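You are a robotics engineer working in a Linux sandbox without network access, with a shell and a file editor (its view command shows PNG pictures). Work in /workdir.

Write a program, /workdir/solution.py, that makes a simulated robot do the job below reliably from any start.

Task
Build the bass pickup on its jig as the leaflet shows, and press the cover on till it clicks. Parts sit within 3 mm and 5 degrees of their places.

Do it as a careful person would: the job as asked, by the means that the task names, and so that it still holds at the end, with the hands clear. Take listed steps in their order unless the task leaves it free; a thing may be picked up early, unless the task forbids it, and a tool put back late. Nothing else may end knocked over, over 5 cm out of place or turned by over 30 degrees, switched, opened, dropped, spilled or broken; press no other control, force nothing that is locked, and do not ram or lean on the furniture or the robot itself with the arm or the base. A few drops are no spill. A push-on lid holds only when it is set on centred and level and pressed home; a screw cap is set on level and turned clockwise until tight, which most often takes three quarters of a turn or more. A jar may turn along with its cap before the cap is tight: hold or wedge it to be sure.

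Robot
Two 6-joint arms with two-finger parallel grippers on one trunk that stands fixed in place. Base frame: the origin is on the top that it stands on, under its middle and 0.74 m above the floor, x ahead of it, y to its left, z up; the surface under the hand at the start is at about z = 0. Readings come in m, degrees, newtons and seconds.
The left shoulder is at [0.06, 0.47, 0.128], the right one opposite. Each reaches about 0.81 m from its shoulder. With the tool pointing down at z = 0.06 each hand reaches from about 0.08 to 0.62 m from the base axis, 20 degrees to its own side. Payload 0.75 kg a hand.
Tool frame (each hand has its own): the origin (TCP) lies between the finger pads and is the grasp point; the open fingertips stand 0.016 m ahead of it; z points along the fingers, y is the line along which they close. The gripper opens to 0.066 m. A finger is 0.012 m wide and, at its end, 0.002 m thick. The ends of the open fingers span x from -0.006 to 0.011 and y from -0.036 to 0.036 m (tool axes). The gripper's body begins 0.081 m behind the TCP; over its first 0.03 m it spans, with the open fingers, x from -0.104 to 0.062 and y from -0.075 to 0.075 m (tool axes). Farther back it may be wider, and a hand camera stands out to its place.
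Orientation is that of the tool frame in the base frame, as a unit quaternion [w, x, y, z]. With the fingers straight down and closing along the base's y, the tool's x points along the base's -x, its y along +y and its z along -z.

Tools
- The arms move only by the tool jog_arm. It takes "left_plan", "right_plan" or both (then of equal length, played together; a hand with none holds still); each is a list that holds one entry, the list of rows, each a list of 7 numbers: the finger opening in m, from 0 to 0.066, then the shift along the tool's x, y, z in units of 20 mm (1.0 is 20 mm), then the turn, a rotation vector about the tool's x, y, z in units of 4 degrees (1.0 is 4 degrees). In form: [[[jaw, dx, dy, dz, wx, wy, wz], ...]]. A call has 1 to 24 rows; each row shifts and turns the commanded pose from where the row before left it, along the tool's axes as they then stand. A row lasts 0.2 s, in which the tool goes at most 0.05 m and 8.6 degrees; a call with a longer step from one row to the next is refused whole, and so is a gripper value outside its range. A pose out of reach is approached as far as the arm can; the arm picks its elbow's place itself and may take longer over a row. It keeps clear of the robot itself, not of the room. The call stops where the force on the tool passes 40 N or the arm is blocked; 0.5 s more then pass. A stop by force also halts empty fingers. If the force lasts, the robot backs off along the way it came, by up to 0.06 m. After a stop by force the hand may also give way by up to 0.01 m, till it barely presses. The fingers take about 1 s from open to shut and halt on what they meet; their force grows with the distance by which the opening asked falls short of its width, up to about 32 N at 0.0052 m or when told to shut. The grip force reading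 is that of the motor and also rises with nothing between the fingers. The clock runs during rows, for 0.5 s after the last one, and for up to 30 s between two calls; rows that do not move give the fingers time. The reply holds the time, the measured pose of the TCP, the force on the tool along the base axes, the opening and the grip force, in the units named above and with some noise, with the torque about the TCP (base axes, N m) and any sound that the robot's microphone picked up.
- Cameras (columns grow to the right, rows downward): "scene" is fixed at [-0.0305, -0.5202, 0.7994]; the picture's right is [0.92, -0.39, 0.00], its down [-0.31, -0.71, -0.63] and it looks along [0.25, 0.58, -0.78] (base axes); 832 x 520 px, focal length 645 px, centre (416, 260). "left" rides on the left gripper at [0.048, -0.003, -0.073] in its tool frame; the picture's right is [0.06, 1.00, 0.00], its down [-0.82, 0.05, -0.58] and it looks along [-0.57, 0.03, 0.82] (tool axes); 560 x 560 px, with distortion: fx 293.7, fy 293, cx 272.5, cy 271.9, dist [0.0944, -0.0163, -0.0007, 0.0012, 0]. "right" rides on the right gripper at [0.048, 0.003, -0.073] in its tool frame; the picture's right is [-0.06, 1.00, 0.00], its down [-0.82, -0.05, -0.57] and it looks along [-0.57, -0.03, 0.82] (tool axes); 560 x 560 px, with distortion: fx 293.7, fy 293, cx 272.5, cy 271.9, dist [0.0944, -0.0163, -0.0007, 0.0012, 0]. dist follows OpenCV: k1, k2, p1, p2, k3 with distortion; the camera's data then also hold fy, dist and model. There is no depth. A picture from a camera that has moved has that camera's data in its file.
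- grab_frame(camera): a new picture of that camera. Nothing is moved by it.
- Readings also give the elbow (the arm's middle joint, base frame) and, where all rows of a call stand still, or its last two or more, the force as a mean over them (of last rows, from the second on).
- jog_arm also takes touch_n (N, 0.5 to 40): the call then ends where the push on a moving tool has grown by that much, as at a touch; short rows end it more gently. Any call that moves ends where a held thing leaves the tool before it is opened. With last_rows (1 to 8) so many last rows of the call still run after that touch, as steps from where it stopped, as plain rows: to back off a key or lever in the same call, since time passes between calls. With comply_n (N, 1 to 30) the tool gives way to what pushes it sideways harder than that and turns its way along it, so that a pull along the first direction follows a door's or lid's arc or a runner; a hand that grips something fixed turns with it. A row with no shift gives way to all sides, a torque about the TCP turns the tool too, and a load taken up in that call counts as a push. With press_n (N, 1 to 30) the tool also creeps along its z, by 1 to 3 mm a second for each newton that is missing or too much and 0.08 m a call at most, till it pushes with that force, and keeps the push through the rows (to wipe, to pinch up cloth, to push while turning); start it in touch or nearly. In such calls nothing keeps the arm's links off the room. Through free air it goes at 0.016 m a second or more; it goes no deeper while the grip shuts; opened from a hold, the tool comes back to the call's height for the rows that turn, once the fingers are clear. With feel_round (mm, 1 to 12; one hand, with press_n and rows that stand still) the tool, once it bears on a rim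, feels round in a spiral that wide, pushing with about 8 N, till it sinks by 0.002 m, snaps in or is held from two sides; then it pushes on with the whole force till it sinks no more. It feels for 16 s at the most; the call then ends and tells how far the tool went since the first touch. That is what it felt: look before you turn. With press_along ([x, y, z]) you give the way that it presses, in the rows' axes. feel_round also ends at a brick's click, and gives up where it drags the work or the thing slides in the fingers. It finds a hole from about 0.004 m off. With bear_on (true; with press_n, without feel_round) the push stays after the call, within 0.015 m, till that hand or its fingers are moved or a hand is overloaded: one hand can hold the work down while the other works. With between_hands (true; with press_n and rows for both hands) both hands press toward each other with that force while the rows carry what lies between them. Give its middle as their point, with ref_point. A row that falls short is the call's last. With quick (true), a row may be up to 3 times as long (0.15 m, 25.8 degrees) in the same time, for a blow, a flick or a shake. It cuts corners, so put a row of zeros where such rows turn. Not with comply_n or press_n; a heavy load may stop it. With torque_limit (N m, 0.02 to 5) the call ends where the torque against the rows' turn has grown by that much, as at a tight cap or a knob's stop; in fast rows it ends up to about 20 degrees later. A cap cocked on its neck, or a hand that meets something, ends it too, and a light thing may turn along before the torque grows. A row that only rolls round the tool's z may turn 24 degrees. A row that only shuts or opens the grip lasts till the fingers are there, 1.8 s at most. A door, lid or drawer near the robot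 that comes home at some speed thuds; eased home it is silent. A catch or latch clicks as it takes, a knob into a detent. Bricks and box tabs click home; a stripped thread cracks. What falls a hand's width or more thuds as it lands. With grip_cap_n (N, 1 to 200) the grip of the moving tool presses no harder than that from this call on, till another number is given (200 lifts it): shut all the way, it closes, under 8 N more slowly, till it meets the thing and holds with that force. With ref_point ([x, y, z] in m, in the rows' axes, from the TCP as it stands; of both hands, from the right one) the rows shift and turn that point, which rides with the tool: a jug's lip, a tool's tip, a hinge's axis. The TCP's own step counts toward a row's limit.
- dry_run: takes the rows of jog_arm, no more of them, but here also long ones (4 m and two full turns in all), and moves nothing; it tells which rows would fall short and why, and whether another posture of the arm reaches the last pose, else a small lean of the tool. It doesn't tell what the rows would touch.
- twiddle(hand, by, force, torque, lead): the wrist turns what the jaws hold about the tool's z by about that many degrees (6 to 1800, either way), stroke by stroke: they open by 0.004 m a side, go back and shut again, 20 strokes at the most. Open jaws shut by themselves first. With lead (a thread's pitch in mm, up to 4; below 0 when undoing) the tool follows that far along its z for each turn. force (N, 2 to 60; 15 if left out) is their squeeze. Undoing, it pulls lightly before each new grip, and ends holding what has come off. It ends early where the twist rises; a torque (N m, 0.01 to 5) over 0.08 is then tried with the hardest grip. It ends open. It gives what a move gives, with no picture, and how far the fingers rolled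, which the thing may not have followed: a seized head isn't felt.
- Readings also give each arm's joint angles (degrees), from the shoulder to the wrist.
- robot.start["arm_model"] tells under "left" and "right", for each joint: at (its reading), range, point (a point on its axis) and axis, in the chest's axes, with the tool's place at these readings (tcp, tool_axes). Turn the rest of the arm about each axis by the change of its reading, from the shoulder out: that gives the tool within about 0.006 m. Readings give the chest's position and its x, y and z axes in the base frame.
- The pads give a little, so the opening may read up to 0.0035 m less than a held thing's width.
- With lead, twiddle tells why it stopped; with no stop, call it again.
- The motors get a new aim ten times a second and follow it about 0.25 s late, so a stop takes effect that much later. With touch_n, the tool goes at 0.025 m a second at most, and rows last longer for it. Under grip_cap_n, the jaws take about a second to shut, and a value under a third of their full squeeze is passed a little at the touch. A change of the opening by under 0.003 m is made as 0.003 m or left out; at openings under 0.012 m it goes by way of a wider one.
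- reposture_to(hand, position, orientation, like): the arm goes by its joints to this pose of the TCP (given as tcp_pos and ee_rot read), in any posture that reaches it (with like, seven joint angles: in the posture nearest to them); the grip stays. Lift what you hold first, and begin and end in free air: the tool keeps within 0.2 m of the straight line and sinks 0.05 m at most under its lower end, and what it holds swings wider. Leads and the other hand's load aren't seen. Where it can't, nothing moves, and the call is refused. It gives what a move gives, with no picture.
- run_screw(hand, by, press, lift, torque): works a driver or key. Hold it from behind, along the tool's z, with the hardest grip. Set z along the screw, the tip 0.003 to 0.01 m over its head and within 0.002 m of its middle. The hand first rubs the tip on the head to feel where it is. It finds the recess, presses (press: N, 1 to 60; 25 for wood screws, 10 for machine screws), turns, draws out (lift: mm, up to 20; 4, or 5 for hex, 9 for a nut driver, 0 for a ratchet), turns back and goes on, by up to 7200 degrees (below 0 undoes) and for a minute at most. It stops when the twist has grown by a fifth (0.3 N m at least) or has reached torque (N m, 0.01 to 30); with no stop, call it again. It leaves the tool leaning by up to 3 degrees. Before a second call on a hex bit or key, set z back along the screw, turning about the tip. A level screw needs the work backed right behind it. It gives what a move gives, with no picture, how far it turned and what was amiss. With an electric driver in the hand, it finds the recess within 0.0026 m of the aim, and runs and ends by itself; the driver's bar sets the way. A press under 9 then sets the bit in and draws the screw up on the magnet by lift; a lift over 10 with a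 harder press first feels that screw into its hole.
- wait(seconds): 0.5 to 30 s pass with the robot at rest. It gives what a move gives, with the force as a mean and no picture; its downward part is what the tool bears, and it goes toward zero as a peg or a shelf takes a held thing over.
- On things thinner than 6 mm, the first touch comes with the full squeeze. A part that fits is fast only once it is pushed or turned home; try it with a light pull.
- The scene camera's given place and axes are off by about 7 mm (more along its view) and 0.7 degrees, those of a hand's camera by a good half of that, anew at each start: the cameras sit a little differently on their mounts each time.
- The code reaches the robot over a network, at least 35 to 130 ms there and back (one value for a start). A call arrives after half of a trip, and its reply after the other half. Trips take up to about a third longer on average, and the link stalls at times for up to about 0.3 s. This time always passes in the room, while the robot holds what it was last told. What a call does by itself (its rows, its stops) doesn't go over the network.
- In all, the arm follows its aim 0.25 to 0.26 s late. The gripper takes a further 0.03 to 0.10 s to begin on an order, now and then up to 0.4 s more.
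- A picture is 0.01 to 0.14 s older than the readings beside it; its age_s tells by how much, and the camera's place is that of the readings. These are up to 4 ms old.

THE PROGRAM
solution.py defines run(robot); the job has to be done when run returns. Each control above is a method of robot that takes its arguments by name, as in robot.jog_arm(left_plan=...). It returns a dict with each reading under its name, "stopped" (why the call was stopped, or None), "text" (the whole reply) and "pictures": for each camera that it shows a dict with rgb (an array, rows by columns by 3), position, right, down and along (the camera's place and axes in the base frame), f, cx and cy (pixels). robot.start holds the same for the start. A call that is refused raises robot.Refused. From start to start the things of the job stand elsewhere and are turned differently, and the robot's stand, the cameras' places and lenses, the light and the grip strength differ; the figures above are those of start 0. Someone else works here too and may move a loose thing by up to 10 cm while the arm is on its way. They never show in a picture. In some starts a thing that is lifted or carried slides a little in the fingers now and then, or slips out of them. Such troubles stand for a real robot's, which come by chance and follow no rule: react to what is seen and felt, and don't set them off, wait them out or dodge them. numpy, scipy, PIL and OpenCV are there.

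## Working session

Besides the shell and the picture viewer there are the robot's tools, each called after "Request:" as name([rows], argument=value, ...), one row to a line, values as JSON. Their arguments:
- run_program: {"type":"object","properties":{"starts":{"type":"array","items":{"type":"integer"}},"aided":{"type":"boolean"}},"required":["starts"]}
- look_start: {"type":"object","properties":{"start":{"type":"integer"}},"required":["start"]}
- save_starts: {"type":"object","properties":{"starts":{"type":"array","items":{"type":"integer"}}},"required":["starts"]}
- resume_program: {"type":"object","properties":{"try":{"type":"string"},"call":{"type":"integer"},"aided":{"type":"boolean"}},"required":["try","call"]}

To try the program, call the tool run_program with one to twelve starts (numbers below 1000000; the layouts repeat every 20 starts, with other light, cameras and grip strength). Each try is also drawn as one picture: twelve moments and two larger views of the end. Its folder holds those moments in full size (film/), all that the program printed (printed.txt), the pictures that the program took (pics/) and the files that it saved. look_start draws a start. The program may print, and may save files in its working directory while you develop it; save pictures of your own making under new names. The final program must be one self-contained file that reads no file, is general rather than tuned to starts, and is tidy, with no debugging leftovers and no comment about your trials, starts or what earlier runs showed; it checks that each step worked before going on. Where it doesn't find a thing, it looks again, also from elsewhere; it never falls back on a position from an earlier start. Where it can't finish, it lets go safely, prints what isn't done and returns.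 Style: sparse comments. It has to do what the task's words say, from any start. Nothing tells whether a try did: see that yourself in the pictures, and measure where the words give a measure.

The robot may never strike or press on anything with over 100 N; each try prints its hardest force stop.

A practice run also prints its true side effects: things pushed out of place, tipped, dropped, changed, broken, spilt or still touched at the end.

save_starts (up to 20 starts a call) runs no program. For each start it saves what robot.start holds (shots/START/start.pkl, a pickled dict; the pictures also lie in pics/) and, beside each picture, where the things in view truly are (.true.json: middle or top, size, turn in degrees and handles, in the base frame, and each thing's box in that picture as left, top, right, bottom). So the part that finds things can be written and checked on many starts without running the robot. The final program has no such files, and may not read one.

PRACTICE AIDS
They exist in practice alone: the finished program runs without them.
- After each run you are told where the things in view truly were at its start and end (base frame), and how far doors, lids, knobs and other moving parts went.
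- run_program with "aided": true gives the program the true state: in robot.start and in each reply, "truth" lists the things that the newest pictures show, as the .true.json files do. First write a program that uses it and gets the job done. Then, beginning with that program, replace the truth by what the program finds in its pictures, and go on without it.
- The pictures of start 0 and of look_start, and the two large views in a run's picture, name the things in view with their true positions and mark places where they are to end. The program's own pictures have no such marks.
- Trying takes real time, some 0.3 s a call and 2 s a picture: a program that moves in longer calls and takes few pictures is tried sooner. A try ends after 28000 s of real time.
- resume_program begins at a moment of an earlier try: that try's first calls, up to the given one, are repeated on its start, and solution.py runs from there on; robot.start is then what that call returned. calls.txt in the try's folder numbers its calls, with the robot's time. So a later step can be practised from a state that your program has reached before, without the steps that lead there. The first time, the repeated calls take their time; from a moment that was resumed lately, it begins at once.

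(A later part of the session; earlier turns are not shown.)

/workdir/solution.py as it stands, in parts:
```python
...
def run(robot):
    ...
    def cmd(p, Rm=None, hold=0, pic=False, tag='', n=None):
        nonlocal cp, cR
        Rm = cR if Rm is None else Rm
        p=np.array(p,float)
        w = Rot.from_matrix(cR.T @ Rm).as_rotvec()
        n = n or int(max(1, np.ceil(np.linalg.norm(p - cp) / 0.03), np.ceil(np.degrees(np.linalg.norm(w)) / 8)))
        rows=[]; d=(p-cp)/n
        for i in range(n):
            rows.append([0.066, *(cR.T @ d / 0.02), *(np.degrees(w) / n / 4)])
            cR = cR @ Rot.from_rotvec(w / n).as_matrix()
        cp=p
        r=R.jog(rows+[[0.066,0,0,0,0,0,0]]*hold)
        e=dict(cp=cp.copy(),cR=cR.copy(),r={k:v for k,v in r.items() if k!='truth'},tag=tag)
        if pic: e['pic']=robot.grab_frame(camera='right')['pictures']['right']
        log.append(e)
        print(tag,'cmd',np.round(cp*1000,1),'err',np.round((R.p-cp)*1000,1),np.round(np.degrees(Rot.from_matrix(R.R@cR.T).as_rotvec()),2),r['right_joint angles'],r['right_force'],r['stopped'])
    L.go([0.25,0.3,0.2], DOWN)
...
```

```bash
cd /workdir; ls runs/*; grep -v '^left\|^right\|^chest' runs/003*/printed.txt | cut -c1-150 | sed 's/  */ /g'
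```

```text
runs/002_start0:
calls.txt
film
film.png
pics
printed.txt
solution.py

runs/003_start0:
calls.txt
film
film.png
log.pkl
pics
printed.txt
solution.py
 cmd [250. 0. 110.] err [ 1.3 -3.5 1.7] [-0.57 -0.24 -0.4 ] [67.9, 31.8, 0.0, 65.9, -0.5, 82.8, -21.7] [-3.6, -7.8, -1.5] None
hold cmd [250. 0. 110.] err [ 1.4 -2.8 2.1] [-0.57 -0.24 -0.4 ] [67.9, 31.9, 0.0, 65.7, -0.5, 82.9, -21.7] [-2.2, -7.3, -0.6] None
hold cmd [250. 0. 110.] err [ 1.5 -2.6 2.2] [-0.49 -0.32 -0.4 ] [67.9, 31.9, 0.0, 65.6, -0.5, 82.9, -21.7] [-2.1, -6.2, -1.0] None
hold cmd [250. 0. 110.] err [ 1.5 -2.4 2.3] [-0.49 -0.32 -0.32] [67.9, 31.9, 0.0, 65.6, -0.5, 82.9, -21.7] [-2.6, -6.0, -1.7] None
wait [ 1.7 -1.7 2.2]
time: 20.9
ax0 cmd [251. 0. 110.] err [ 0.7 -1.7 2.2] [-0.41 -0.24 -0.32] [67.9, 32.0, 0.0, 65.4, -0.5, 82.9, -21.8] [-2.0, -5.3, -0.3] None
ax0 cmd [252. 0. 110.] err [-0.3 -1.6 2.2] [-0.41 -0.24 -0.16] [67.9, 32.1, 0.0, 65.3, -0.5, 82.9, -21.8] [-2.0, -5.4, 0.1] None
ax0 cmd [253. 0. 110.] err [-1.2 -1.5 2.3] [-0.4 -0.24 -0.08] [67.9, 32.1, 0.0, 65.3, -0.5, 82.9, -21.9] [-2.0, -4.9, -0.5] None
ax0 cmd [254. 0. 110.] err [-2.1 -1.1 1.4] [-0.57 -0.24 0. ] [67.9, 32.3, 0.0, 65.1, -0.5, 83.1, -22.0] [-3.3, -7.2, -1.1] None
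ax0 cmd [255. 0. 110.] err [-2.3 -1.6 1.4] [-0.57 -0.24 0. ] [67.8, 32.3, 0.0, 65.1, -0.5, 83.1, -22.2] [-3.0, -7.7, -1.0] None
ax0 cmd [256. 0. 110.] err [-2.7 -0.5 1.6] [-0.57 -0.24 0. ] [67.8, 32.6, 0.0, 64.6, -0.5, 83.3, -22.2] [-3.6, -7.1, -1.4] None
ax0 cmd [257. 0. 110.] err [-2.6 -0.6 1.5] [-0.57 -0.24 0. ] [67.7, 32.7, 0.0, 64.5, -0.5, 83.3, -22.3] [-2.0, -6.7, -1.2] None
ax0 cmd [258. 0. 110.] err [-2.4 -0.5 1.6] [-0.57 -0.24 0. ] [67.5, 32.7, 0.0, 64.3, -0.4, 83.4, -22.4] [-2.9, -5.9, -1.4] None
ax0 cmd [259. 0. 110.] err [-2. -0.8 1.5] [-0.49 -0.32 0. ] [67.4, 32.7, 0.0, 64.3, -0.4, 83.3, -22.6] [-1.9, -3.6, 0.4] None
ax0 cmd [260. 0. 110.] err [-1.9 -0.8 1.3] [-0.57 -0.24 0. ] [67.3, 32.9, 0.0, 64.1, -0.4, 83.5, -22.7] [-3.3, -6.4, -1.3] None
ax0 cmd [259. 0. 110.] err [-0.8 -0.8 1.4] [-0.57 -0.24 0. ] [67.3, 32.9, 0.0, 64.1, -0.4, 83.5, -22.7] [-1.9, -5.6, -0.1] None
ax0 cmd [258. 0. 110.] err [ 0.3 -0.7 1.4] [-0.49 -0.16 0. ] [67.3, 32.9, 0.0, 64.0, -0.4, 83.5, -22.7] [-2.7, -4.5, -1.2] None
ax0 cmd [257. 0. 110.] err [ 1.3 -0.7 1.4] [-0.49 -0.16 0. ] [67.3, 32.9, 0.0, 64.0, -0.4, 83.5, -22.7] [-1.3, -4.0, -1.6] None
ax0 cmd [256. 0. 110.] err [ 2.4 -0.1 1.3] [-0.41 -0.24 0. ] [67.3, 32.9, 0.0, 64.0, -0.4, 83.3, -22.7] [0.5, -0.1, 1.2] None
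ax0 cmd [255. 0. 110.] err [1.9 0.5 1.2] [-0.32 -0.32 0. ] [67.5, 32.9, 0.0, 64.1, -0.4, 83.2, -22.5] [1.2, 1.4, 0.3] None
ax0 cmd [254. 0. 110.] err [2.8 0.5 1.1] [-0.32 -0.32 0. ] [67.5, 32.9, 0.0, 64.1, -0.4, 83.2, -22.5] [0.0, 2.1, 1.4] None
ax0 cmd [253. 0. 110.] err [3.2 0.8 0.2] [-0.41 -0.24 0. ] [67.5, 32.9, 0.0, 64.2, -0.4, 83.1, -22.4] [1.8, 3.8, 1.5] None
ax0 cmd [252. 0. 110.] err [ 3.7 0.8 -0.1] [-0.41 -0.24 0. ] [67.6, 32.9, 0.0, 64.3, -0.4, 83.1, -22.4] [2.5, 3.6, 0.2] None
ax0 cmd [251. 0. 110.] err [ 4.2 0.8 -0.3] [-0.41 -0.24 0. ] [67.7, 32.9, 0.0, 64.3, -0.4, 83.0, -22.3] [2.0, 4.3, 0.5] None
ax0 cmd [250. 0. 110.] err [ 4.4 0.9 -0.4] [-0.41 -0.24 0. ] [67.7, 32.9, 0.0, 64.4, -0.4, 83.0, -22.2] [1.6, 3.9, 1.4] None
ax0 cmd [249. 0. 110.] err [ 2.9 0.3 -2.8] [-0.81 -0.16 0. ] [68.0, 32.9, 0.0, 64.8, -0.4, 82.9, -22.0] [2.5, 5.6, 1.6] None
ax0 cmd [248. 0. 110.] err [ 3.4 0.4 -2.9] [-0.73 -0.08 0. ] [68.0, 32.9, 0.0, 64.9, -0.4, 82.9, -22.0] [1.0, 4.1, 0.1] None
ax0 cmd [247. 0. 110.] err [ 3.4 0.4 -3.6] [-0.89 -0.08 0. ] [68.1, 32.9, 0.0, 65.0, -0.5, 82.9, -21.9] [3.0, 6.4, 1.1] None
ax0 cmd [246. 0. 110.] err [ 3.3 -0.2 -5.4] [-1.05 -0.08 0. ] [68.2, 32.9, 0.0, 65.4, -0.5, 82.7, -21.8] [3.3, 7.6, 0.7] None
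ax0 cmd [245. 0. 110.] err [ 3.2 -0.3 -6.3] [-1.13 0. 0.16] [68.3, 32.9, 0.0, 65.6, -0.5, 82.6, -21.7] [4.1, 7.5, 0.3] None
ax0 cmd [244. 0. 110.] err [ 3.6 -0.3 -6.3] [-1.13 0. 0.16] [68.4, 32.8, 0.0, 65.6, -0.5, 82.6, -21.7] [1.6, 5.8, -0.5] None
ax0 cmd [243. 0. 110.] err [ 3.3 -0.4 -7.4] [-1.13 0. 0.16] [68.5, 32.8, 0.0, 65.9, -0.5, 82.5, -21.5] [3.7, 7.3, 0.7] None
ax0 cmd [242. 0. 110.] err [ 3.6 -0.4 -7. ] [-1.13 0. 0.16] [68.6, 32.8, 0.0, 65.9, -0.5, 82.5, -21.5] [2.3, 6.7, -0.1] None
ax0 cmd [241. 0. 110.] err [ 2.7 -0. -7.1] [-1.13 0. 0.16] [68.8, 32.6, 0.0, 66.2, -0.5, 82.3, -21.2] [3.2, 8.5, 0.2] None
ax0 cmd [240. 0. 110.] err [ 3.3 0.3 -7.1] [-1.13 0. 0.16] [68.9, 32.6, 0.0, 66.2, -0.5, 82.2, -21.1] [3.4, 6.8, -0.6] None
ax0 cmd [241. 0. 110.] err [ 2.2 0.3 -7. ] [-1.13 0. 0.16] [68.9, 32.6, 0.0, 66.2, -0.5, 82.2, -21.1] [2.7, 6.7, 0.1] None
ax0 cmd [242. 0. 110.] err [ 1.1 0.2 -7. ] [-1.13 0. 0.16] [68.9, 32.6, 0.0, 66.3, -0.5, 82.2, -21.1] [2.8, 6.0, -0.5] None
ax0 cmd [243. 0. 110.] err [ 0.1 0.2 -6.9] [-1.13 0. 0.16] [68.9, 32.6, 0.0, 66.3, -0.5, 82.2, -21.1] [1.6, 2.4, -0.6] None
ax0 cmd [244. 0. 110.] err [-0.9 0.2 -6.7] [-1.13 0. 0.16] [68.9, 32.5, 0.0, 66.3, -0.5, 82.2, -21.1] [0.5, 1.8, -1.0] None
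ax0 cmd [245. 0. 110.] err [-1.8 0.2 -6.6] [-1.13 0. 0.16] [68.9, 32.5, 0.0, 66.3, -0.5, 82.2, -21.1] [0.8, 1.8, -0.5] None
ax0 cmd [246. 0. 110.] err [-1.6 -0.9 -6.6] [-1.13 0. 0. ] [68.7, 32.5, 0.0, 66.2, -0.5, 82.4, -21.3] [-1.2, 0.0, -1.4] None
ax0 cmd [247. 0. 110.] err [-2.4 -0.8 -6.4] [-1.13 0. 0. ] [68.7, 32.5, 0.0, 66.2, -0.5, 82.4, -21.3] [-0.7, -0.2, -0.9] None
ax0 cmd [248. 0. 110.] err [-2.6 -1.4 -6.2] [-1.13 0. 0. ] [68.6, 32.5, 0.0, 66.2, -0.5, 82.4, -21.4] [-1.4, -3.2, -3.5] None
ax0 cmd [249. 0. 110.] err [-3.1 -1.4 -6. ] [-1.13 0. 0. ] [68.5, 32.5, 0.0, 66.2, -0.5, 82.5, -21.5] [-1.5, -3.5, -2.7] None
ax0 cmd [250. 0. 110.] err [-1.9 -1.4 -3.8] [-1.13 0. 0. ] [68.3, 32.5, 0.0, 65.7, -0.5, 82.8, -21.7] [-2.6, -5.0, -2.2] None
ax1 cmd [250. 1. 110.] err [-1.5 -1.6 -2.4] [-0.89 -0.08 0. ] [68.3, 32.5, 0.0, 65.5, -0.5, 82.9, -21.7] [-2.9, -6.8, -1.1] None
ax1 cmd [250. 2. 110.] err [-1.2 -1.8 -0.8] [-0.73 -0.24 0. ] [68.3, 32.5, 0.0, 65.1, -0.5, 83.0, -21.7] [-2.8, -7.0, -1.4] None
ax1 cmd [250. 3. 110.] err [-0.9 -1.7 0.2] [-0.57 -0.24 0. ] [68.3, 32.6, 0.0, 64.8, -0.5, 83.1, -21.7] [-2.6, -7.4, -1.8] None
ax1 cmd [250. 4. 110.] err [-0.3 -1.5 0.1] [-0.57 -0.24 0. ] [68.3, 32.9, 0.0, 64.3, -0.5, 83.3, -21.7] [-3.2, -7.1, -0.5] None
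ax1 cmd [250. 5. 110.] err [-0.2 -2.2 0. ] [-0.57 -0.24 0. ] [68.3, 33.0, 0.0, 64.1, -0.5, 83.3, -21.7] [-3.3, -7.9, -1.6] None
ax1 cmd [250. 6. 110.] err [ 0.7 -1.8 0.1] [-0.57 -0.24 0. ] [68.3, 33.4, 0.0, 63.4, -0.5, 83.7, -21.7] [-3.5, -7.7, -1.0] None
ax1 cmd [250. 7. 110.] err [ 1. -1.2 1.3] [-0.57 -0.24 0. ] [68.3, 33.7, 0.0, 62.7, -0.5, 84.1, -21.7] [-2.9, -7.1, -1.6] None
ax1 cmd [250. 8. 110.] err [ 1. -2.1 1.4] [-0.49 -0.16 0. ] [68.3, 33.7, 0.0, 62.6, -0.5, 84.1, -21.7] [-3.3, -8.0, -2.0] None
ax1 cmd [250. 9. 110.] err [ 1.2 -2.7 1.4] [-0.65 -0.16 0. ] [68.3, 33.9, 0.0, 62.4, -0.5, 84.2, -21.7] [-2.7, -6.6, -1.1] None
ax1 cmd [250. 10. 110.] err [ 1.5 -2.5 1.2] [-0.65 -0.16 0. ] [68.3, 34.2, 0.0, 61.8, -0.5, 84.5, -21.7] [-2.2, -7.6, -1.2] None
ax1 cmd [250. 9. 110.] err [ 1.5 -1.4 1.2] [-0.65 -0.16 0. ] [68.3, 34.2, 0.0, 61.8, -0.5, 84.5, -21.7] [-1.0, -4.1, -0.8] None
ax1 cmd [250. 8. 110.] err [1.9 0.5 1.2] [-0.32 -0.32 0. ] [68.3, 34.2, 0.0, 61.8, -0.5, 84.2, -21.7] [0.8, 2.1, 1.6] None
ax1 cmd [250. 7. 110.] err [1.8 1.3 0.9] [-0.41 -0.24 0. ] [68.3, 34.2, 0.0, 61.9, -0.5, 84.2, -21.7] [1.5, 4.3, 1.4] None
ax1 cmd [250. 6. 110.] err [ 1.7 2.2 -0.6] [-0.41 -0.24 0. ] [68.3, 34.2, 0.0, 62.1, -0.5, 83.9, -21.7] [1.9, 4.0, 0.7] None
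ax1 cmd [250. 5. 110.] err [ 1.5 2.1 -3.1] [-0.57 -0.24 0. ] [68.3, 34.2, 0.0, 62.6, -0.5, 83.6, -21.7] [2.5, 5.9, 0.4] None
ax1 cmd [250. 4. 110.] err [ 0.9 2.1 -5.2] [-0.89 -0.08 0. ] [68.3, 34.2, 0.0, 63.1, -0.5, 83.5, -21.7] [2.5, 6.0, 1.7] None
ax1 cmd [250. 3. 110.] err [ 0.8 3. -5.3] [-0.89 -0.08 0. ] [68.3, 34.2, 0.0, 63.2, -0.5, 83.5, -21.7] [3.6, 6.5, 0.8] None
ax1 cmd [250. 2. 110.] err [ 0.4 3. -6.4] [-1.13 0. 0. ] [68.3, 34.2, 0.0, 63.4, -0.5, 83.5, -21.7] [2.9, 7.5, 0.7] None
ax1 cmd [250. 1. 110.] err [-0.3 2.1 -7.9] [-1.22 0.08 0. ] [68.3, 33.9, 0.0, 64.3, -0.5, 83.1, -21.7] [3.7, 8.1, 0.2] None
ax1 cmd [250. 0. 110.] err [-0.6 2.1 -7.9] [-1.22 0.08 0. ] [68.3, 33.7, 0.0, 64.6, -0.5, 82.9, -21.7] [3.4, 7.2, -0.4] None
ax1 cmd [250. -1. 110.] err [-1. 2. -8.2] [-1.22 0.08 0. ] [68.3, 33.5, 0.0, 65.0, -0.5, 82.7, -21.7] [3.0, 8.8, -0.3] None
ax1 cmd [250. -2. 110.] err [-1.4 2.4 -7.7] [-1.3 0. 0. ] [68.3, 33.2, 0.0, 65.3, -0.5, 82.7, -21.7] [3.5, 8.0, -0.2] None
ax1 cmd [250. -3. 110.] err [-0.8 2. -8. ] [-1.13 0. 0. ] [68.2, 33.0, 0.0, 65.7, -0.5, 82.5, -21.8] [3.2, 8.3, -1.0] None
ax1 cmd [250. -4. 110.] err [-1.1 2.3 -7.9] [-1.13 0. 0. ] [68.2, 32.8, 0.0, 66.1, -0.5, 82.3, -21.8] [2.4, 8.4, 0.8] None
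ax1 cmd [250. -5. 110.] err [-1.3 2.7 -7.9] [-1.13 0. 0. ] [68.2, 32.6, 0.0, 66.4, -0.5, 82.1, -21.8] [3.2, 7.7, 0.3] None
ax1 cmd [250. -6. 110.] err [-1.6 2.9 -7.8] [-1.13 0. 0. ] [68.2, 32.4, 0.0, 66.7, -0.5, 82.1, -21.8] [3.4, 7.1, 0.4] None
ax1 cmd [250. -7. 110.] err [-2. 2.5 -7.2] [-1.13 0. 0. ] [68.2, 32.0, 0.0, 67.3, -0.5, 81.8, -21.8] [3.3, 7.9, 0.4] None
ax1 cmd [250. -8. 110.] err [-2. 3.4 -7.2] [-1.13 0. 0. ] [68.2, 32.0, 0.0, 67.3, -0.5, 81.8, -21.8] [2.5, 7.7, -0.6] None
ax1 cmd [250. -9. 110.] err [-1.5 3.1 -6.7] [-1.13 0. 0. ] [68.1, 31.8, 0.0, 67.5, -0.5, 81.8, -21.9] [2.2, 8.5, 0.5] None
ax1 cmd [250. -10. 110.] err [-1.9 2.7 -7.5] [-1.13 0. 0. ] [68.1, 31.5, 0.0, 68.2, -0.5, 81.4, -21.9] [2.3, 7.0, 0.2] None
ax1 cmd [250. -9. 110.] err [-1.9 1.5 -7.4] [-1.13 0. 0. ] [68.1, 31.4, 0.0, 68.3, -0.4, 81.5, -21.9] [0.6, 3.4, -1.9] None
ax1 cmd [250. -8. 110.] err [-1.9 0.5 -7.3] [-1.13 0. 0. ] [68.1, 31.4, 0.0, 68.3, -0.4, 81.5, -21.9] [-0.1, 0.9, -1.3] None
ax1 cmd [250. -7. 110.] err [-2.1 -0.9 -6.2] [-1.38 0.08 0. ] [68.0, 31.4, 0.0, 68.1, -0.4, 81.8, -21.9] [-1.5, -2.8, -2.1] None
ax1 cmd [250. -6. 110.] err [-2. -1.9 -6. ] [-1.3 0. 0. ] [68.0, 31.4, 0.0, 68.0, -0.4, 81.8, -21.9] [-1.3, -2.0, -1.6] None
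ax1 cmd [250. -5. 110.] err [-1.6 -2.3 -4.8] [-1.13 0. 0. ] [68.0, 31.4, 0.0, 67.8, -0.4, 81.8, -21.9] [-2.3, -4.4, -1.2] None
ax1 cmd [250. -4. 110.] err [-0.8 -1.3 -0.9] [-0.73 -0.24 0. ] [68.0, 31.4, 0.0, 67.0, -0.4, 82.2, -21.9] [-2.8, -6.8, -0.9] None
ax1 cmd [250. -3. 110.] err [-0.7 -2.3 -0.7] [-0.73 -0.24 0. ] [68.0, 31.4, 0.0, 67.0, -0.4, 82.2, -21.9] [-2.5, -6.4, -1.7] None
ax1 cmd [250. -2. 110.] err [-0.5 -2.2 1.3] [-0.57 -0.24 0. ] [68.0, 31.5, 0.0, 66.4, -0.4, 82.5, -21.9] [-2.8, -7.4, -1.4] None
ax1 cmd [250. -1. 110.] err [-0.4 -3. 1.4] [-0.57 -0.24 0. ] [68.0, 31.6, 0.0, 66.3, -0.4, 82.6, -21.9] [-2.9, -7.6, -1.3] None
ax1 cmd [250. 0. 110.] err [ 0.4 -2. 0.6] [-0.57 -0.24 0. ] [68.0, 32.1, 0.0, 65.6, -0.4, 82.8, -21.9] [-2.8, -6.9, -1.1] None
ax2 cmd [250. 0. 111.] err [ 0.4 -1.8 -0.1] [-0.57 -0.24 0. ] [68.0, 32.1, 0.0, 65.6, -0.4, 82.9, -21.9] [-2.9, -7.1, -1.3] None
ax2 cmd [250. 0. 112.] err [ 0.5 -1.5 0.8] [-0.57 -0.24 0. ] [68.0, 32.1, 0.0, 65.2, -0.4, 83.2, -21.9] [-3.1, -7.1, -1.6] None
ax2 cmd [250. 0. 113.] err [ 0.5 -1.4 -0.2] [-0.57 -0.24 0. ] [68.0, 32.1, 0.0, 65.2, -0.4, 83.3, -21.9] [-1.7, -4.7, -0.9] None
ax2 cmd [250. 0. 114.] err [ 0.5 -1.4 -1.1] [-0.57 -0.24 0. ] [68.0, 32.1, 0.0, 65.2, -0.4, 83.3, -21.9] [-0.5, -0.9, -0.8] None
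ax2 cmd [250. 0. 115.] err [ 0.4 -1.4 -2.1] [-0.57 -0.24 0. ] [68.0, 32.1, 0.0, 65.1, -0.4, 83.3, -21.9] [-0.1, -1.5, 0.1] None
ax2 cmd [250. 0. 116.] err [ 0.2 -2.3 -2.9] [-0.81 -0.16 0. ] [68.0, 32.1, 0.0, 65.1, -0.4, 83.6, -21.9] [-2.2, -5.9, -1.8] None
ax2 cmd [250. 0. 117.] err [ 0.2 -2.2 -3.7] [-0.81 -0.16 0. ] [68.0, 32.1, 0.0, 65.0, -0.4, 83.6, -21.9] [-1.6, -6.4, -1.6] None
ax2 cmd [250. 0. 118.] err [ 0. -2.6 -4.6] [-0.89 -0.08 0. ] [68.0, 32.1, 0.0, 65.0, -0.4, 83.8, -21.9] [-2.3, -4.6, -1.9] None
ax2 cmd [250. 0. 119.] err [ 0. -2.1 -3.7] [-0.89 -0.08 0. ] [68.1, 32.1, 0.0, 64.7, -0.4, 84.1, -21.9] [-1.4, -5.6, -2.7] None
ax2 cmd [250. 0. 120.] err [ 0.3 -1.8 -2.1] [-0.89 -0.08 0. ] [68.1, 32.1, 0.0, 64.1, -0.4, 84.5, -21.9] [-2.1, -5.3, -1.7] None
ax2 cmd [250. 0. 119.] err [ 0.5 -1.2 -0.6] [-0.65 -0.16 0. ] [68.1, 32.1, 0.0, 64.0, -0.4, 84.5, -21.9] [-0.7, -1.0, 0.4] None
ax2 cmd [250. 0. 118.] err [ 0.5 -1.1 0.4] [-0.65 -0.16 0. ] [68.1, 32.1, 0.0, 64.0, -0.4, 84.5, -21.9] [0.2, -1.1, 0.1] None
ax2 cmd [250. 0. 117.] err [ 0.9 -0.1 1.3] [-0.49 -0.32 0. ] [68.1, 32.1, 0.0, 64.0, -0.4, 84.2, -21.9] [-1.2, -1.7, -0.2] None
ax2 cmd [250. 0. 116.] err [1.1 0.6 2.3] [-0.32 -0.32 0. ] [68.1, 32.1, 0.0, 64.0, -0.4, 84.0, -21.9] [1.1, 2.3, 1.6] None
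ax2 cmd [250. 0. 115.] err [1.2 0.8 3.2] [-0.24 -0.41 0. ] [68.1, 32.1, 0.0, 64.0, -0.4, 83.9, -21.9] [0.8, 1.0, 1.6] None
ax2 cmd [250. 0. 114.] err [1.4 1.2 4.1] [-0.08 -0.41 0. ] [68.1, 32.2, 0.0, 64.0, -0.4, 83.8, -21.9] [0.0, 0.9, 0.8] None
ax2 cmd [250. 0. 113.] err [1.6 2.1 5. ] [ 0.08 -0.57 0. ] [68.1, 32.2, 0.0, 64.1, -0.4, 83.5, -21.9] [0.0, 1.2, 1.2] None
ax2 cmd [250. 0. 112.] err [1.4 1.4 4. ] [ 0. -0.49 0. ] [68.1, 32.2, 0.0, 64.4, -0.4, 83.3, -21.9] [1.2, 1.7, 2.5] None
ax2 cmd [250. 0. 111.] err [1.4 1.1 3.9] [ 0. -0.49 0. ] [68.1, 32.2, 0.0, 64.7, -0.4, 83.0, -21.9] [0.3, 2.0, 1.4] None
ax2 cmd [250. 0. 110.] err [1.3 1.1 4.7] [ 0. -0.49 0. ] [68.1, 32.2, 0.0, 64.7, -0.4, 83.0, -21.9] [-0.2, -2.1, 0.3] None
ax2 cmd [250. 0. 109.] err [1.1 0.8 4.5] [ 0. -0.49 0. ] [68.1, 32.2, 0.0, 64.9, -0.4, 82.8, -21.9] [1.1, 2.1, 2.3] None
ax2 cmd [250. 0. 108.] err [1.1 0.9 4. ] [ 0. -0.49 0. ] [68.1, 32.2, 0.0, 65.2, -0.4, 82.5, -21.9] [0.0, 3.0, 2.2] None
ax2 cmd [250. 0. 107.] err [1.2 1. 3.6] [ 0. -0.49 0. ] [68.1, 32.2, 0.0, 65.4, -0.4, 82.2, -21.9] [1.7, 1.2, 2.5] None
ax2 cmd [250. 0. 106.] err [1.1 1. 4.2] [ 0. -0.49 0. ] [68.1, 32.2, 0.0, 65.5, -0.4, 82.1, -21.9] [0.3, 2.2, 2.0] None
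ax2 cmd [250. 0. 105.] err [1.1 1. 4.6] [ 0. -0.49 0. ] [68.1, 32.2, 0.0, 65.6, -0.4, 82.0, -21.9] [1.5, 1.8, 2.9] None
ax2 cmd [250. 0. 104.] err [1.2 0.9 4.4] [ 0.08 -0.57 0. ] [68.1, 32.2, 0.0, 65.8, -0.4, 81.8, -21.9] [0.9, 2.5, 2.0] None
ax2 cmd [250. 0. 103.] err [1.2 1.1 4.4] [ 0.16 -0.49 0. ] [68.1, 32.2, 0.0, 66.0, -0.4, 81.5, -21.9] [0.9, 0.5, 1.7] None
ax2 cmd [250. 0. 102.] err [1. 1.1 3.9] [ 0.16 -0.49 0. ] [68.1, 32.2, 0.0, 66.3, -0.5, 81.2, -21.9] [1.5, 1.8, 1.5] None
ax2 cmd [250. 0. 101.] err [1.2 0.8 4.4] [ 0.16 -0.49 0. ] [68.1, 32.2, 0.0, 66.4, -0.5, 81.1, -21.9] [1.0, 1.9, 1.9] None
ax2 cmd [250. 0. 100.] err [1.1 0.5 3.9] [ 0.08 -0.57 0. ] [68.1, 32.2, 0.0, 66.7, -0.5, 80.8, -21.9] [0.4, 3.1, 1.9] None
ax2 cmd [250. 0. 101.] err [1.1 0.4 2.5] [ 0.08 -0.57 0. ] [68.1, 32.2, 0.0, 66.7, -0.5, 80.8, -21.9] [0.8, 1.9, 0.8] None
ax2 cmd [250. 0. 102.] err [ 0.5 -0.2 1.7] [-0.08 -0.41 0. ] [68.1, 32.2, 0.0, 66.7, -0.5, 81.0, -21.9] [-0.5, -1.8, 0.5] None
ax2 cmd [250. 0. 103.] err [ 0.5 -0.2 0.7] [-0.08 -0.41 0. ] [68.1, 32.3, 0.0, 66.7, -0.5, 81.0, -21.9] [-0.9, -2.4, 0.8] None
ax2 cmd [250. 0. 104.] err [ 0.1 -1.4 -0.6] [-0.41 -0.24 0. ] [68.1, 32.3, 0.0, 66.7, -0.5, 81.3, -21.9] [-1.9, -5.0, -1.6] None
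ax2 cmd [250. 0. 105.] err [ 0.1 -1.5 -0.1] [-0.49 -0.32 0. ] [68.1, 32.3, 0.0, 66.4, -0.5, 81.7, -21.9] [-2.1, -6.3, -0.9] None
ax2 cmd [250. 0. 106.] err [ 0.1 -1.4 -0.9] [-0.49 -0.32 0. ] [68.1, 32.3, 0.0, 66.4, -0.5, 81.7, -21.9] [-2.5, -6.5, -1.8] None
ax2 cmd [250. 0. 107.] err [ 0.1 -1.5 -1.8] [-0.49 -0.32 0. ] [68.1, 32.3, 0.0, 66.3, -0.5, 81.8, -21.9] [-1.2, -3.7, -1.2] None
ax2 cmd [250. 0. 108.] err [-0.1 -1.9 -2.7] [-0.57 -0.24 0. ] [68.1, 32.3, 0.0, 66.3, -0.5, 82.0, -21.9] [-2.0, -4.8, -1.4] None
ax2 cmd [250. 0. 109.] err [-0.3 -1.8 -3.7] [-0.73 -0.24 0. ] [68.1, 32.3, 0.0, 66.3, -0.5, 82.1, -21.9] [-2.2, -3.5, -1.0] None
ax2 cmd [250. 0. 110.] err [-0.1 -2. -3.2] [-0.81 -0.16 0. ] [68.1, 32.3, 0.0, 66.0, -0.5, 82.4, -21.9] [-1.5, -4.7, -2.3] None
tiny cmd [250.3 0. 110. ] err [-0.3 -1.9 -3. ] [-0.73 -0.24 0. ] [68.1, 32.3, 0.0, 66.0, -0.5, 82.4, -21.9] [-2.1, -4.7, -1.5] None
tiny cmd [250.6 0. 110. ] err [-0.6 -1.8 -2.9] [-0.73 -0.24 0. ] [68.1, 32.3, 0.0, 65.9, -0.5, 82.4, -21.9] [-1.7, -1.8, 0.0] None
tiny cmd [250.9 0. 110. ] err [-1.1 -1.7 -2.3] [-0.81 -0.16 0. ] [68.1, 32.3, 0.0, 65.8, -0.5, 82.6, -21.9] [-2.5, -5.8, -1.5] None
tiny cmd [251.2 0. 110. ] err [-1. -1. -0.9] [-0.57 -0.24 0. ] [68.1, 32.3, 0.0, 65.5, -0.5, 82.6, -21.9] [-2.2, -7.5, -2.4] None
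tiny cmd [251.5 0. 110. ] err [-1.3 -0.9 -0.8] [-0.57 -0.24 0. ] [68.1, 32.3, 0.0, 65.5, -0.5, 82.6, -21.9] [-0.8, -1.4, -0.2] None
tiny cmd [251.8 0. 110. ] err [-1.5 -0.8 -0.8] [-0.49 -0.32 0. ] [68.1, 32.3, 0.0, 65.5, -0.5, 82.6, -21.9] [-1.7, -2.3, -0.6] None
tiny cmd [252.1 0. 110. ] err [-1.7 -0.8 -0.8] [-0.49 -0.32 0. ] [68.1, 32.3, 0.0, 65.5, -0.5, 82.6, -21.9] [-0.6, -1.5, -0.5] None
tiny cmd [252.4 0. 110. ] err [-1.9 -0.7 -0.7] [-0.49 -0.32 0. ] [68.1, 32.3, 0.0, 65.5, -0.5, 82.6, -21.9] [-0.7, -1.9, 0.2] None
tiny cmd [252.7 0. 110. ] err [-2.2 -0.7 -0.7] [-0.49 -0.32 0. ] [68.1, 32.3, 0.0, 65.5, -0.5, 82.6, -21.9] [-1.3, -1.8, 0.0] None
tiny cmd [253. 0. 110.] err [-2.4 -0.7 -0.7] [-0.49 -0.32 0. ] [68.1, 32.3, 0.0, 65.4, -0.5, 82.6, -21.9] [-2.9, -6.6, -1.6] None
tiny cmd [253.3 0. 110. ] err [-2.6 -0.6 -0.6] [-0.49 -0.32 0. ] [68.1, 32.3, 0.0, 65.4, -0.5, 82.6, -21.9] [-2.6, -7.5, -1.3] None
tiny cmd [253.6 0. 110. ] err [-2. -0.8 -0.3] [-0.49 -0.32 0. ] [68.0, 32.3, 0.0, 65.4, -0.5, 82.6, -22.0] [-0.9, -2.4, -0.2] None
tiny cmd [253.9 0. 110. ] err [-2.2 -0.8 -0.1] [-0.49 -0.32 0. ] [68.0, 32.4, 0.0, 65.3, -0.5, 82.7, -22.0] [-3.1, -7.6, -1.1] None
tiny cmd [254.2 0. 110. ] err [-1.5 -1.1 0. ] [-0.49 -0.32 0. ] [67.8, 32.4, 0.0, 65.3, -0.5, 82.7, -22.1] [-3.0, -6.4, -0.2] None
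```

```bash
cd /workdir && cat > dev/kin0.py <<'EOF'
import numpy as np, pickle
from scipy.spatial.transform import Rotation as Rot
J6=[0,1,3,4,5,6]
def rv(w): return Rot.from_rotvec(w).as_matrix()
def qmat(q): return Rot.from_quat([q[1], q[2], q[3], q[0]]).as_matrix()
class Kin:
    def __init__(s,start,side):
        m=start['arm_model'][side]
        s.q0=np.radians(m['at'])[J6]; s.pt=np.array(m['point'])[J6]+start['chest position']; ax=np.array(m['axis'])[J6]
        s.ax=ax/np.linalg.norm(ax,axis=1)[:,None]
        u,_,v=np.linalg.svd(np.array(m['tool_axes']).T); s.R0=u@v; s.p0=np.array(m['tcp'])+start['chest position']
    def fk(s,q):
        R=np.eye(3); t=np.zeros(3); A=[];P=[]
        for a,p,d in zip(s.ax,s.pt,q-s.q0):
            A.append(R@a); P.append(R@p+t)
            Q=rv(a*d); t=t+R@(p-Q@p); R=R@Q
        p=R@s.p0+t; A=np.array(A)
        return p,R@s.R0,np.vstack([np.cross(A,p-np.array(P)).T,A.T])
    def ik(s,p,R,q):
        for i in range(30):
            a,B,J=s.fk(q)
            e=np.r_[p-a,Rot.from_matrix(R@B.T).as_rotvec()]
            q=q+np.linalg.solve(J,e)
            if np.abs(e).max()<1e-8: break
        return q
EOF
python3 - <<'EOF'
import sys; sys.path.insert(0,'dev')
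from kin0 import *
import cv2
st=pickle.load(open('shots/0/start.pkl','rb')); K=Kin(st,'right')
log=pickle.load(open('runs/003_start0/log.pkl','rb'))
Q=[];C=[];E=[]
for e in log:
    r=e['r']; q=np.radians(r['right_joint angles'])[J6]
    p,R,J=K.fk(q); E.append(np.r_[(p-r['right_tcp_pos'])*1000,np.degrees(Rot.from_matrix(R@qmat(r['right_ee_rot']).T).as_rotvec())])
    Q.append(K.ik(np.array(r['right_tcp_pos']),qmat(r['right_ee_rot']),q)); C.append(K.ik(e['cp'],e['cR'],q))
Q=np.degrees(Q);C=np.degrees(C);E=np.array(E)
print(E.mean(0).round(2),E.std(0).round(2))
print((C-Q).min(0).round(2),(C-Q).max(0).round(2))
print((J[:3]*np.pi/180*1000).round(2))
img=np.full((1200,1500,3),255,np.uint8)
for j in range(6):
    m=C[:,j].mean(); sc=90/max(np.abs(C[:,j]-m).max(),0.6)
    for A,c in((C,(255,0,0)),(Q,(0,0,255))):
        pts=np.c_[np.arange(len(A))*10+10,100+200*j-(A[:,j]-m)*sc].astype(np.int32)
        cv2.polylines(img,[pts],False,c,1,cv2.LINE_AA)
        for p in pts: cv2.circle(img,tuple(map(int,p)),2,c,-1)
    cv2.putText(img,'j%d %.0f px/deg'%(j,sc),(5,200*j+15),0,.5,(0,0,0))
cv2.imwrite('dev/a.png',img)
for s in range(0,20,3):
    st=pickle.load(open(f'shots/{s}/start.pkl','rb')); m=st['arm_model']['left']; P=np.array(m['point'])
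    print(s,st['chest position'],P[1],np.linalg.norm(P[3]-P[1]).round(4),np.linalg.norm(P[5]-P[3]).round(4),np.linalg.norm(P[5]-m['tcp']).round(4),st['left_tcp_pos'],st['right_tcp_pos'],{k:st['pictures']['left'][k] for k in('f','cx','cy')},st['pictures']['left']['dist'])
EOF
```

```text
[-0.16  0.06 -0.02  0.01 -0.01 -0.01] [0.28 0.23 0.31 0.06 0.06 0.05]
[-0.53 -1.74 -0.53  0.33 -1.07 -0.59] [0.27 0.36 1.75 0.5  0.07 0.34]
[[-8.18 -0.12 -1.58 -3.2  -1.31  0.  ]
 [ 3.37 -0.3  -3.88  1.3  -3.23  0.  ]
 [ 0.   -8.85 -5.17 -0.03  0.02  0.  ]]
0 [-0.0001, -0.0, 0.1279] [0.06 0.47 0.  ] 0.3059 0.3 0.1997 [0.3278, 0.1313, 0.2254] [0.3298, -0.1221, 0.2247] {'f': 293.7, 'cx': 272.5, 'cy': 271.9} [ 0.0944 -0.0163 -0.0007  0.0012  0.    ]
3 [0.0, -0.0001, 0.1279] [0.06 0.47 0.  ] 0.3059 0.3 0.1997 [0.2862, 0.0388, 0.2679] [0.3117, -0.1662, 0.2833] {'f': 293.7, 'cx': 272.5, 'cy': 271.9} [ 0.0944 -0.0163 -0.0007  0.0012  0.    ]
6 [0.0001, 0.0, 0.1278] [0.06 0.47 0.  ] 0.3058 0.3001 0.1997 [0.2874, 0.0138, 0.2237] [0.3028, -0.2893, 0.344] {'f': 293.7, 'cx': 272.5, 'cy': 271.9} [ 0.0944 -0.0163 -0.0007  0.0012  0.    ]
9 [0.0001, -0.0002, 0.128] [0.06 0.47 0.  ] 0.3059 0.3 0.1998 [0.3947, 0.4715, 0.2023] [0.2627, -0.3252, 0.3551] {'f': 293.7, 'cx': 272.5, 'cy': 271.9} [ 0.0944 -0.0163 -0.0007  0.0012  0.    ]
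12 [-0.0001, -0.0001, 0.1282] [0.06 0.47 0.  ] 0.3059 0.2999 0.1997 [0.3944, 0.4688, 0.2023] [0.2572, -0.3915, 0.3222] {'f': 293.7, 'cx': 272.5, 'cy': 271.9} [ 0.0944 -0.0163 -0.0007  0.0012  0.    ]
15 [-0.0, 0.0, 0.1281] [0.06 0.47 0.  ] 0.3059 0.2999 0.1997 [0.3508, 0.0376, 0.2257] [0.3071, -0.1733, 0.2499] {'f': 293.7, 'cx': 272.5, 'cy': 271.9} [ 0.0944 -0.0163 -0.0007  0.0012  0.    ]
18 [0.0, -0.0001, 0.1281] [0.06 0.47 0.  ] 0.3059 0.3001 0.1998 [0.3418, 0.0902, 0.2546] [0.3627, -0.2065, 0.2256] {'f': 293.7, 'cx': 272.5, 'cy': 271.9} [ 0.0944 -0.0163 -0.0007  0.0012  0.    ]
```

View /workdir/dev/a.png

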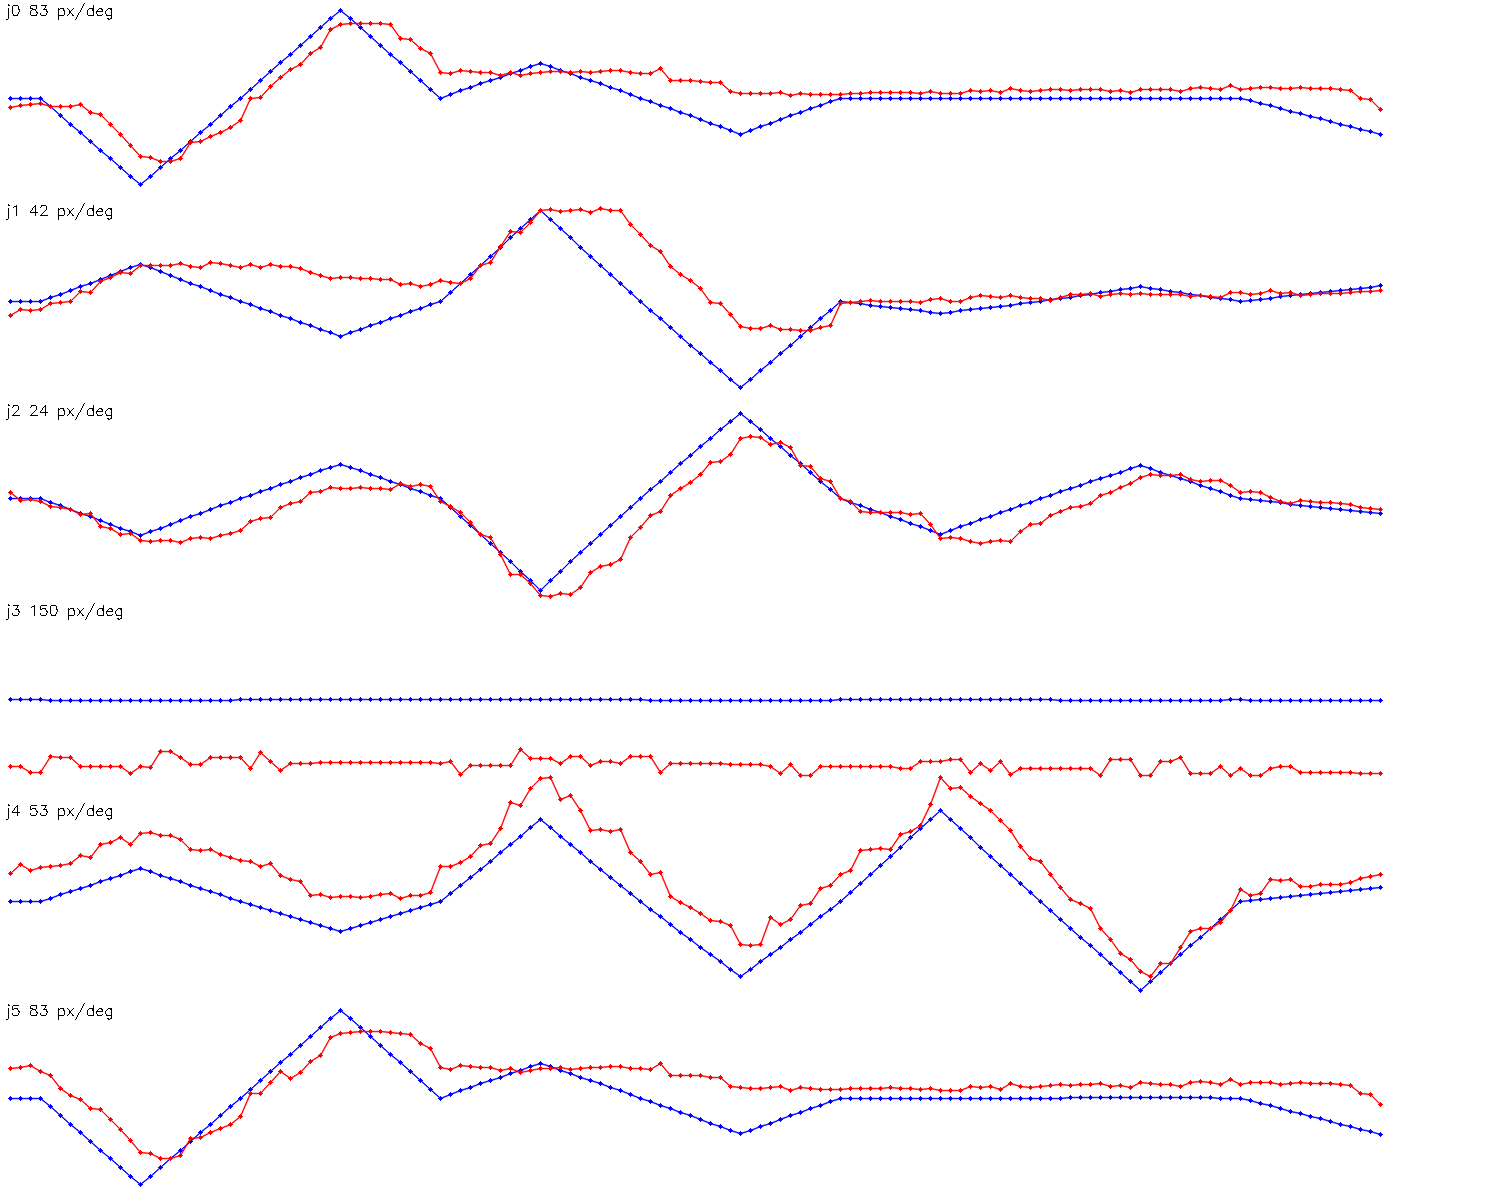

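```bash
cd /workdir && cat dev/kin0.py > dev/base1.py && cat >> dev/base1.py <<'EOF'
DOWN = np.diag([-1.0, 1.0, -1.0])
def rz(d): return Rot.from_euler('z', d, degrees=True).as_matrix()
def ry(d): return Rot.from_euler('y', d, degrees=True).as_matrix()
def rx(d): return Rot.from_euler('x', d, degrees=True).as_matrix()
def logR(R): return Rot.from_matrix(R).as_rotvec()
class Arm:
    def __init__(s, robot, side):
        s.robot, s.side = robot, side
        s.K=Kin(robot.start,side); s.take(robot.start); s.jaw = 0.066
        s.cp,s.cR=s.p.copy(),s.R.copy(); s.log=[]; s.tag=''
    def take(s, r):
        s.r = r
        s.p = np.array(r[s.side + '_tcp_pos'], float); s.R = qmat(r[s.side + '_ee_rot'])
        s.qr=np.radians(r[s.side+'_joint angles'])[J6]
        s.q=s.K.ik(s.p,s.R,s.qr)
        return r
    def rec(s,r):
        s.take(r); s.log.append(dict(tag=s.tag,cp=s.cp.copy(),cR=s.cR.copy(),r={k:v for k,v in r.items() if k not in('truth','text','pictures')}))
        return r
    def path(s, poses, **k):
        rows=[]
        for p,R in poses:
            rows.append([float(x) for x in (s.jaw,*(s.cR.T@(p-s.cp)/0.02),*(np.degrees(logR(s.cR.T@R))/4))]); s.cp,s.cR=np.array(p),R
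        for i in range(0,len(rows),24):
            r=s.rec(s.robot.jog_arm(**{s.side + '_plan': [rows[i:i+24]]}, **k))
            if r['stopped']: print('STOP',r['stopped']); break
        return r
    def go(s,p,R,jaw=None,hold=0,step=0.03,**k):
        if jaw is not None: s.jaw=jaw
        p=np.array(p,float); w=logR(s.cR.T@R)
        n=int(max(1,np.ceil(np.linalg.norm(p-s.cp)/step),np.ceil(np.degrees(np.linalg.norm(w))/8)))
        return s.path([(s.cp+(p-s.cp)*t,s.cR@rv(w*t)) for t in list(np.arange(1,n+1)/n)+[1]*hold],**k)
    def qpath(s,qs,**k): return s.path([s.K.fk(q)[:2] for q in qs],**k)
    def repost(s,p,R):
        x=Rot.from_matrix(R).as_quat(); s.cp,s.cR=np.array(p,float),R
        return s.rec(s.robot.reposture_to(hand=s.side,position=[float(v) for v in p],orientation=[float(v) for v in (x[3],x[0],x[1],x[2])]))
    def pic(s,cam=None):
        cam=cam or s.side
        g=s.robot.grab_frame(camera=cam); s.log.append(dict(s.log[-1],pic=g['pictures'][cam],cam=cam,truth=g.get('truth'))); return g['pictures'][cam]
EOF
cat dev/base1.py > solution.py; cat >> solution.py <<'EOF'

def run(robot):
    L, R = Arm(robot, 'left'), Arm(robot, 'right')
    L.go([0.25,0.3,0.2], DOWN)
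    P=np.array([0.25,0.0,0.10])
    R.go(P+[0,0,.02], rz(90)@DOWN)
    print(R.repost(P, rz(90)@DOWN)['text'][:100])
    q=R.K.ik(R.cp,R.cR,R.q)
    D=np.radians([0.4,1.0,1.0,0.5,0.4,0.4])
    for j in range(5):
        R.tag='j%d'%j
        for k in list(range(1,21))+list(range(19,-21,-1))+list(range(-19,1,4)):
            R.qpath([q+np.eye(6)[j]*D[j]*k/10])
    rng=np.random.default_rng(0)
    for mode in range(3):
      for t in range(8):
        R.tag='d%d'%mode
        qt=R.K.ik(P+rng.uniform(-.003,.003,3),rz(90)@DOWN,q)
        if mode==0: a=[(-1)**i*2.0*(1-i/24) for i in range(23)]+[0]
        if mode==1: a=[(-1)**(i//2)*1.6*(1-(i//2)/13) for i in range(22)]+[0,0]
        if mode==2: a=[(-1)**i*3.0*(1-i/30) for i in range(23)]+[0]
        R.qpath([qt+D*x for x in a])
    pickle.dump(R.log,open('log.pkl','wb'))
EOF
```

```text
(no output)
```

Request:
run_program(starts=[0])

```text
start 0: the program crashed; ended at 255 s after 329 calls; force stops 0; side effects: none; picture: runs/004_start0/film.png
truly, at the start (base frame, m): pickup baseplate middle [0.206, 0.21, 0.027], turned -90.0 degrees; bar magnet middle [0.281, 0.21, 0.023], turned -90.0 degrees; pickup coil middle [0.376, -0.058, 0.019], turned 179.0 degrees; pickup coil middle [0.378, 0.072, 0.019], turned 77.0 degrees; pole piece middle [0.122, -0.152, 0.01], turned -111.0 degrees; pole piece middle [0.163, -0.157, 0.023], turned 128.0 degrees; pole piece middle [0.268, 0.121, 0.023], turned -24.0 degrees; pole piece middle [0.151, -0.263, 0.01], turned 145.0 degrees; pole piece middle [0.141, 0.128, 0.01], turned -85.0 degrees; pole piece middle [0.137, -0.205, 0.01], turned -171.0 degrees; pole piece middle [0.277, -0.137, 0.023], turned 17.0 degrees; pole piece middle [0.144, -0.237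, 0.01], turned 33.0 degrees; pickup cover middle [0.345, -0.233, 0.023], turned -2.0 degrees; pickup jig middle [0.251, 0.005, 0.026], turned -90.0 degrees; pickup work board middle [0.276, 0.005, 0.011], turned -90.0 degrees; bass pickup leaflet middle [0.537, 0.02, 0.133], turned -89.0 degrees
truly, at the end (base frame, m): pickup baseplate middle [0.206, 0.21, 0.027], turned -90.0 degrees; bar magnet middle [0.281, 0.21, 0.023], turned -90.0 degrees; pickup coil middle [0.376, -0.058, 0.019], turned 179.0 degrees; pickup coil middle [0.378, 0.072, 0.019], turned 77.0 degrees; pole piece middle [0.122, -0.152, 0.01], turned -111.0 degrees; pole piece middle [0.268, 0.121, 0.023], turned -24.0 degrees; pole piece middle [0.141, 0.128, 0.01], turned -85.0 degrees; pole piece middle [0.137, -0.205, 0.01], turned -171.0 degrees; pole piece middle [0.144, -0.237, 0.01], turned 33.0 degrees; pickup cover middle [0.345, -0.233, 0.023], turned -2.0 degrees; pickup jig middle [0.251, 0.005, 0.026], turned -90.0 degrees; pickup work board middle [0.276, 0.005, 0.011], turned -90.0 degrees; flannel middle [0.365, 0.433, 0.02], its own corners [[0.36, 0.536, 0.001], [0.299, 0.426, 0.002], [0.37, 0.309, 0.014], [0.435, 0.53, 0.001]], 30% lying open; bass pickup leaflet middle [0.537, 0.02, 0.133], turned -89.0 degrees
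time: 5.8
left_tcp_pos: [0.2518, 0.2972, 0.2005]
left_ee_rot: [-0.001, 0.0, 1.0, -0.001]
left_force:
Traceback (most recent call last):
  File "solution.py", line 86, in run
    R.qpath([qt+D*x for x in a])
    ~~~~~~~^^^^^^^^^^^^^^^^^^^^^
  File "solution.py", line 58, in qpath
    def qpath(s,qs,**k): return s.path([s.K.fk(q)[:2] for q in qs],**k)
                                ~~~~~~^^^^^^^^^^^^^^^^^^^^^^^^^^^^^^^^^
  File "solution.py", line 50, in path
    r=s.rec(s.robot.jog_arm(**{s.side + '_plan': [rows[i:i+24]]}, **k))
            ~~~~~~~~~~~~~~~^^^^^^^^^^^^^^^^^^^^^^^^^^^^^^^^^^^^^^^^^^^
Refused: row 2 steps farther than a row can; nothing moved
```

```bash
cd /workdir; python3 - <<'EOF'
import sys; sys.path.insert(0,'dev')
from kin0 import *
import cv2
np.set_printoptions(suppress=True,linewidth=150)
st=pickle.load(open('shots/0/start.pkl','rb')); K=Kin(st,'right')
log=pickle.load(open('runs/004_start0/log.pkl','rb'))
Q=[];C=[];T=[];F=[];E=[]
for e in log:
    r=e['r']; q=np.radians(r['right_joint angles'])[J6]
    p,R,J=K.fk(q)
    A=np.vstack([J[:3]/0.00004,np.eye(6)/np.radians(.03),J[3:]/np.radians(.04)])
    b=np.r_[(r['right_tcp_pos']-p)/0.00004,np.zeros(6),Rot.from_matrix(qmat(r['right_ee_rot'])@R.T).as_rotvec()/np.radians(.04)]
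    Q.append(q+np.linalg.lstsq(A,b,rcond=None)[0]); C.append(K.ik(e['cp'],e['cR'],q)); T.append(e['tag']); F.append(J.T@np.r_[r['right_force'],r['right_wrist_torque']]); E.append((r['right_tcp_pos']-e['cp'])*1000)
Q=np.degrees(Q);C=np.degrees(C);T=np.array(T);F=np.array(F);E=np.array(E)
img=np.full((1250,1500,3),255,np.uint8)
for j in range(5):
    s=T=='j%d'%j
    m=C[s,j].mean(); sc=110/np.abs(C[s,j]-m).max()
    for A,c in((C[s,j]-m,(255,0,0)),(Q[s,j]-m,(0,0,255)),(F[s,j]/np.abs(F[s,j]).max()*60/sc,(0,160,0))):
        pts=np.c_[np.arange(len(A))*22+10,125+250*j-A*sc].astype(np.int32)
        cv2.polylines(img,[pts],False,c,1,cv2.LINE_AA)
        for p in pts: cv2.circle(img,tuple(map(int,p)),2,c,-1)
    cv2.putText(img,'j%d %.0f px/deg, max tau %.2f'%(j,sc,np.abs(F[s,j]).max()),(5,250*j+15),0,.5,(0,0,0))
    print(j,'range of all joints',np.ptp(Q[s],axis=0).round(2))
cv2.imwrite('dev/a.png',img)
for m in range(3):
    s=T=='d%d'%m; print(m,(C-Q)[s].mean(0).round(2),(C-Q)[s].std(0).round(2),E[s].mean(0).round(2),E[s].std(0).round(2))
EOF
```

```text
Traceback (most recent call last):
  File "<stdin>", line 6, in <module>
FileNotFoundError: [Errno 2] No such file or directory: 'runs/004_start0/log.pkl'
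```

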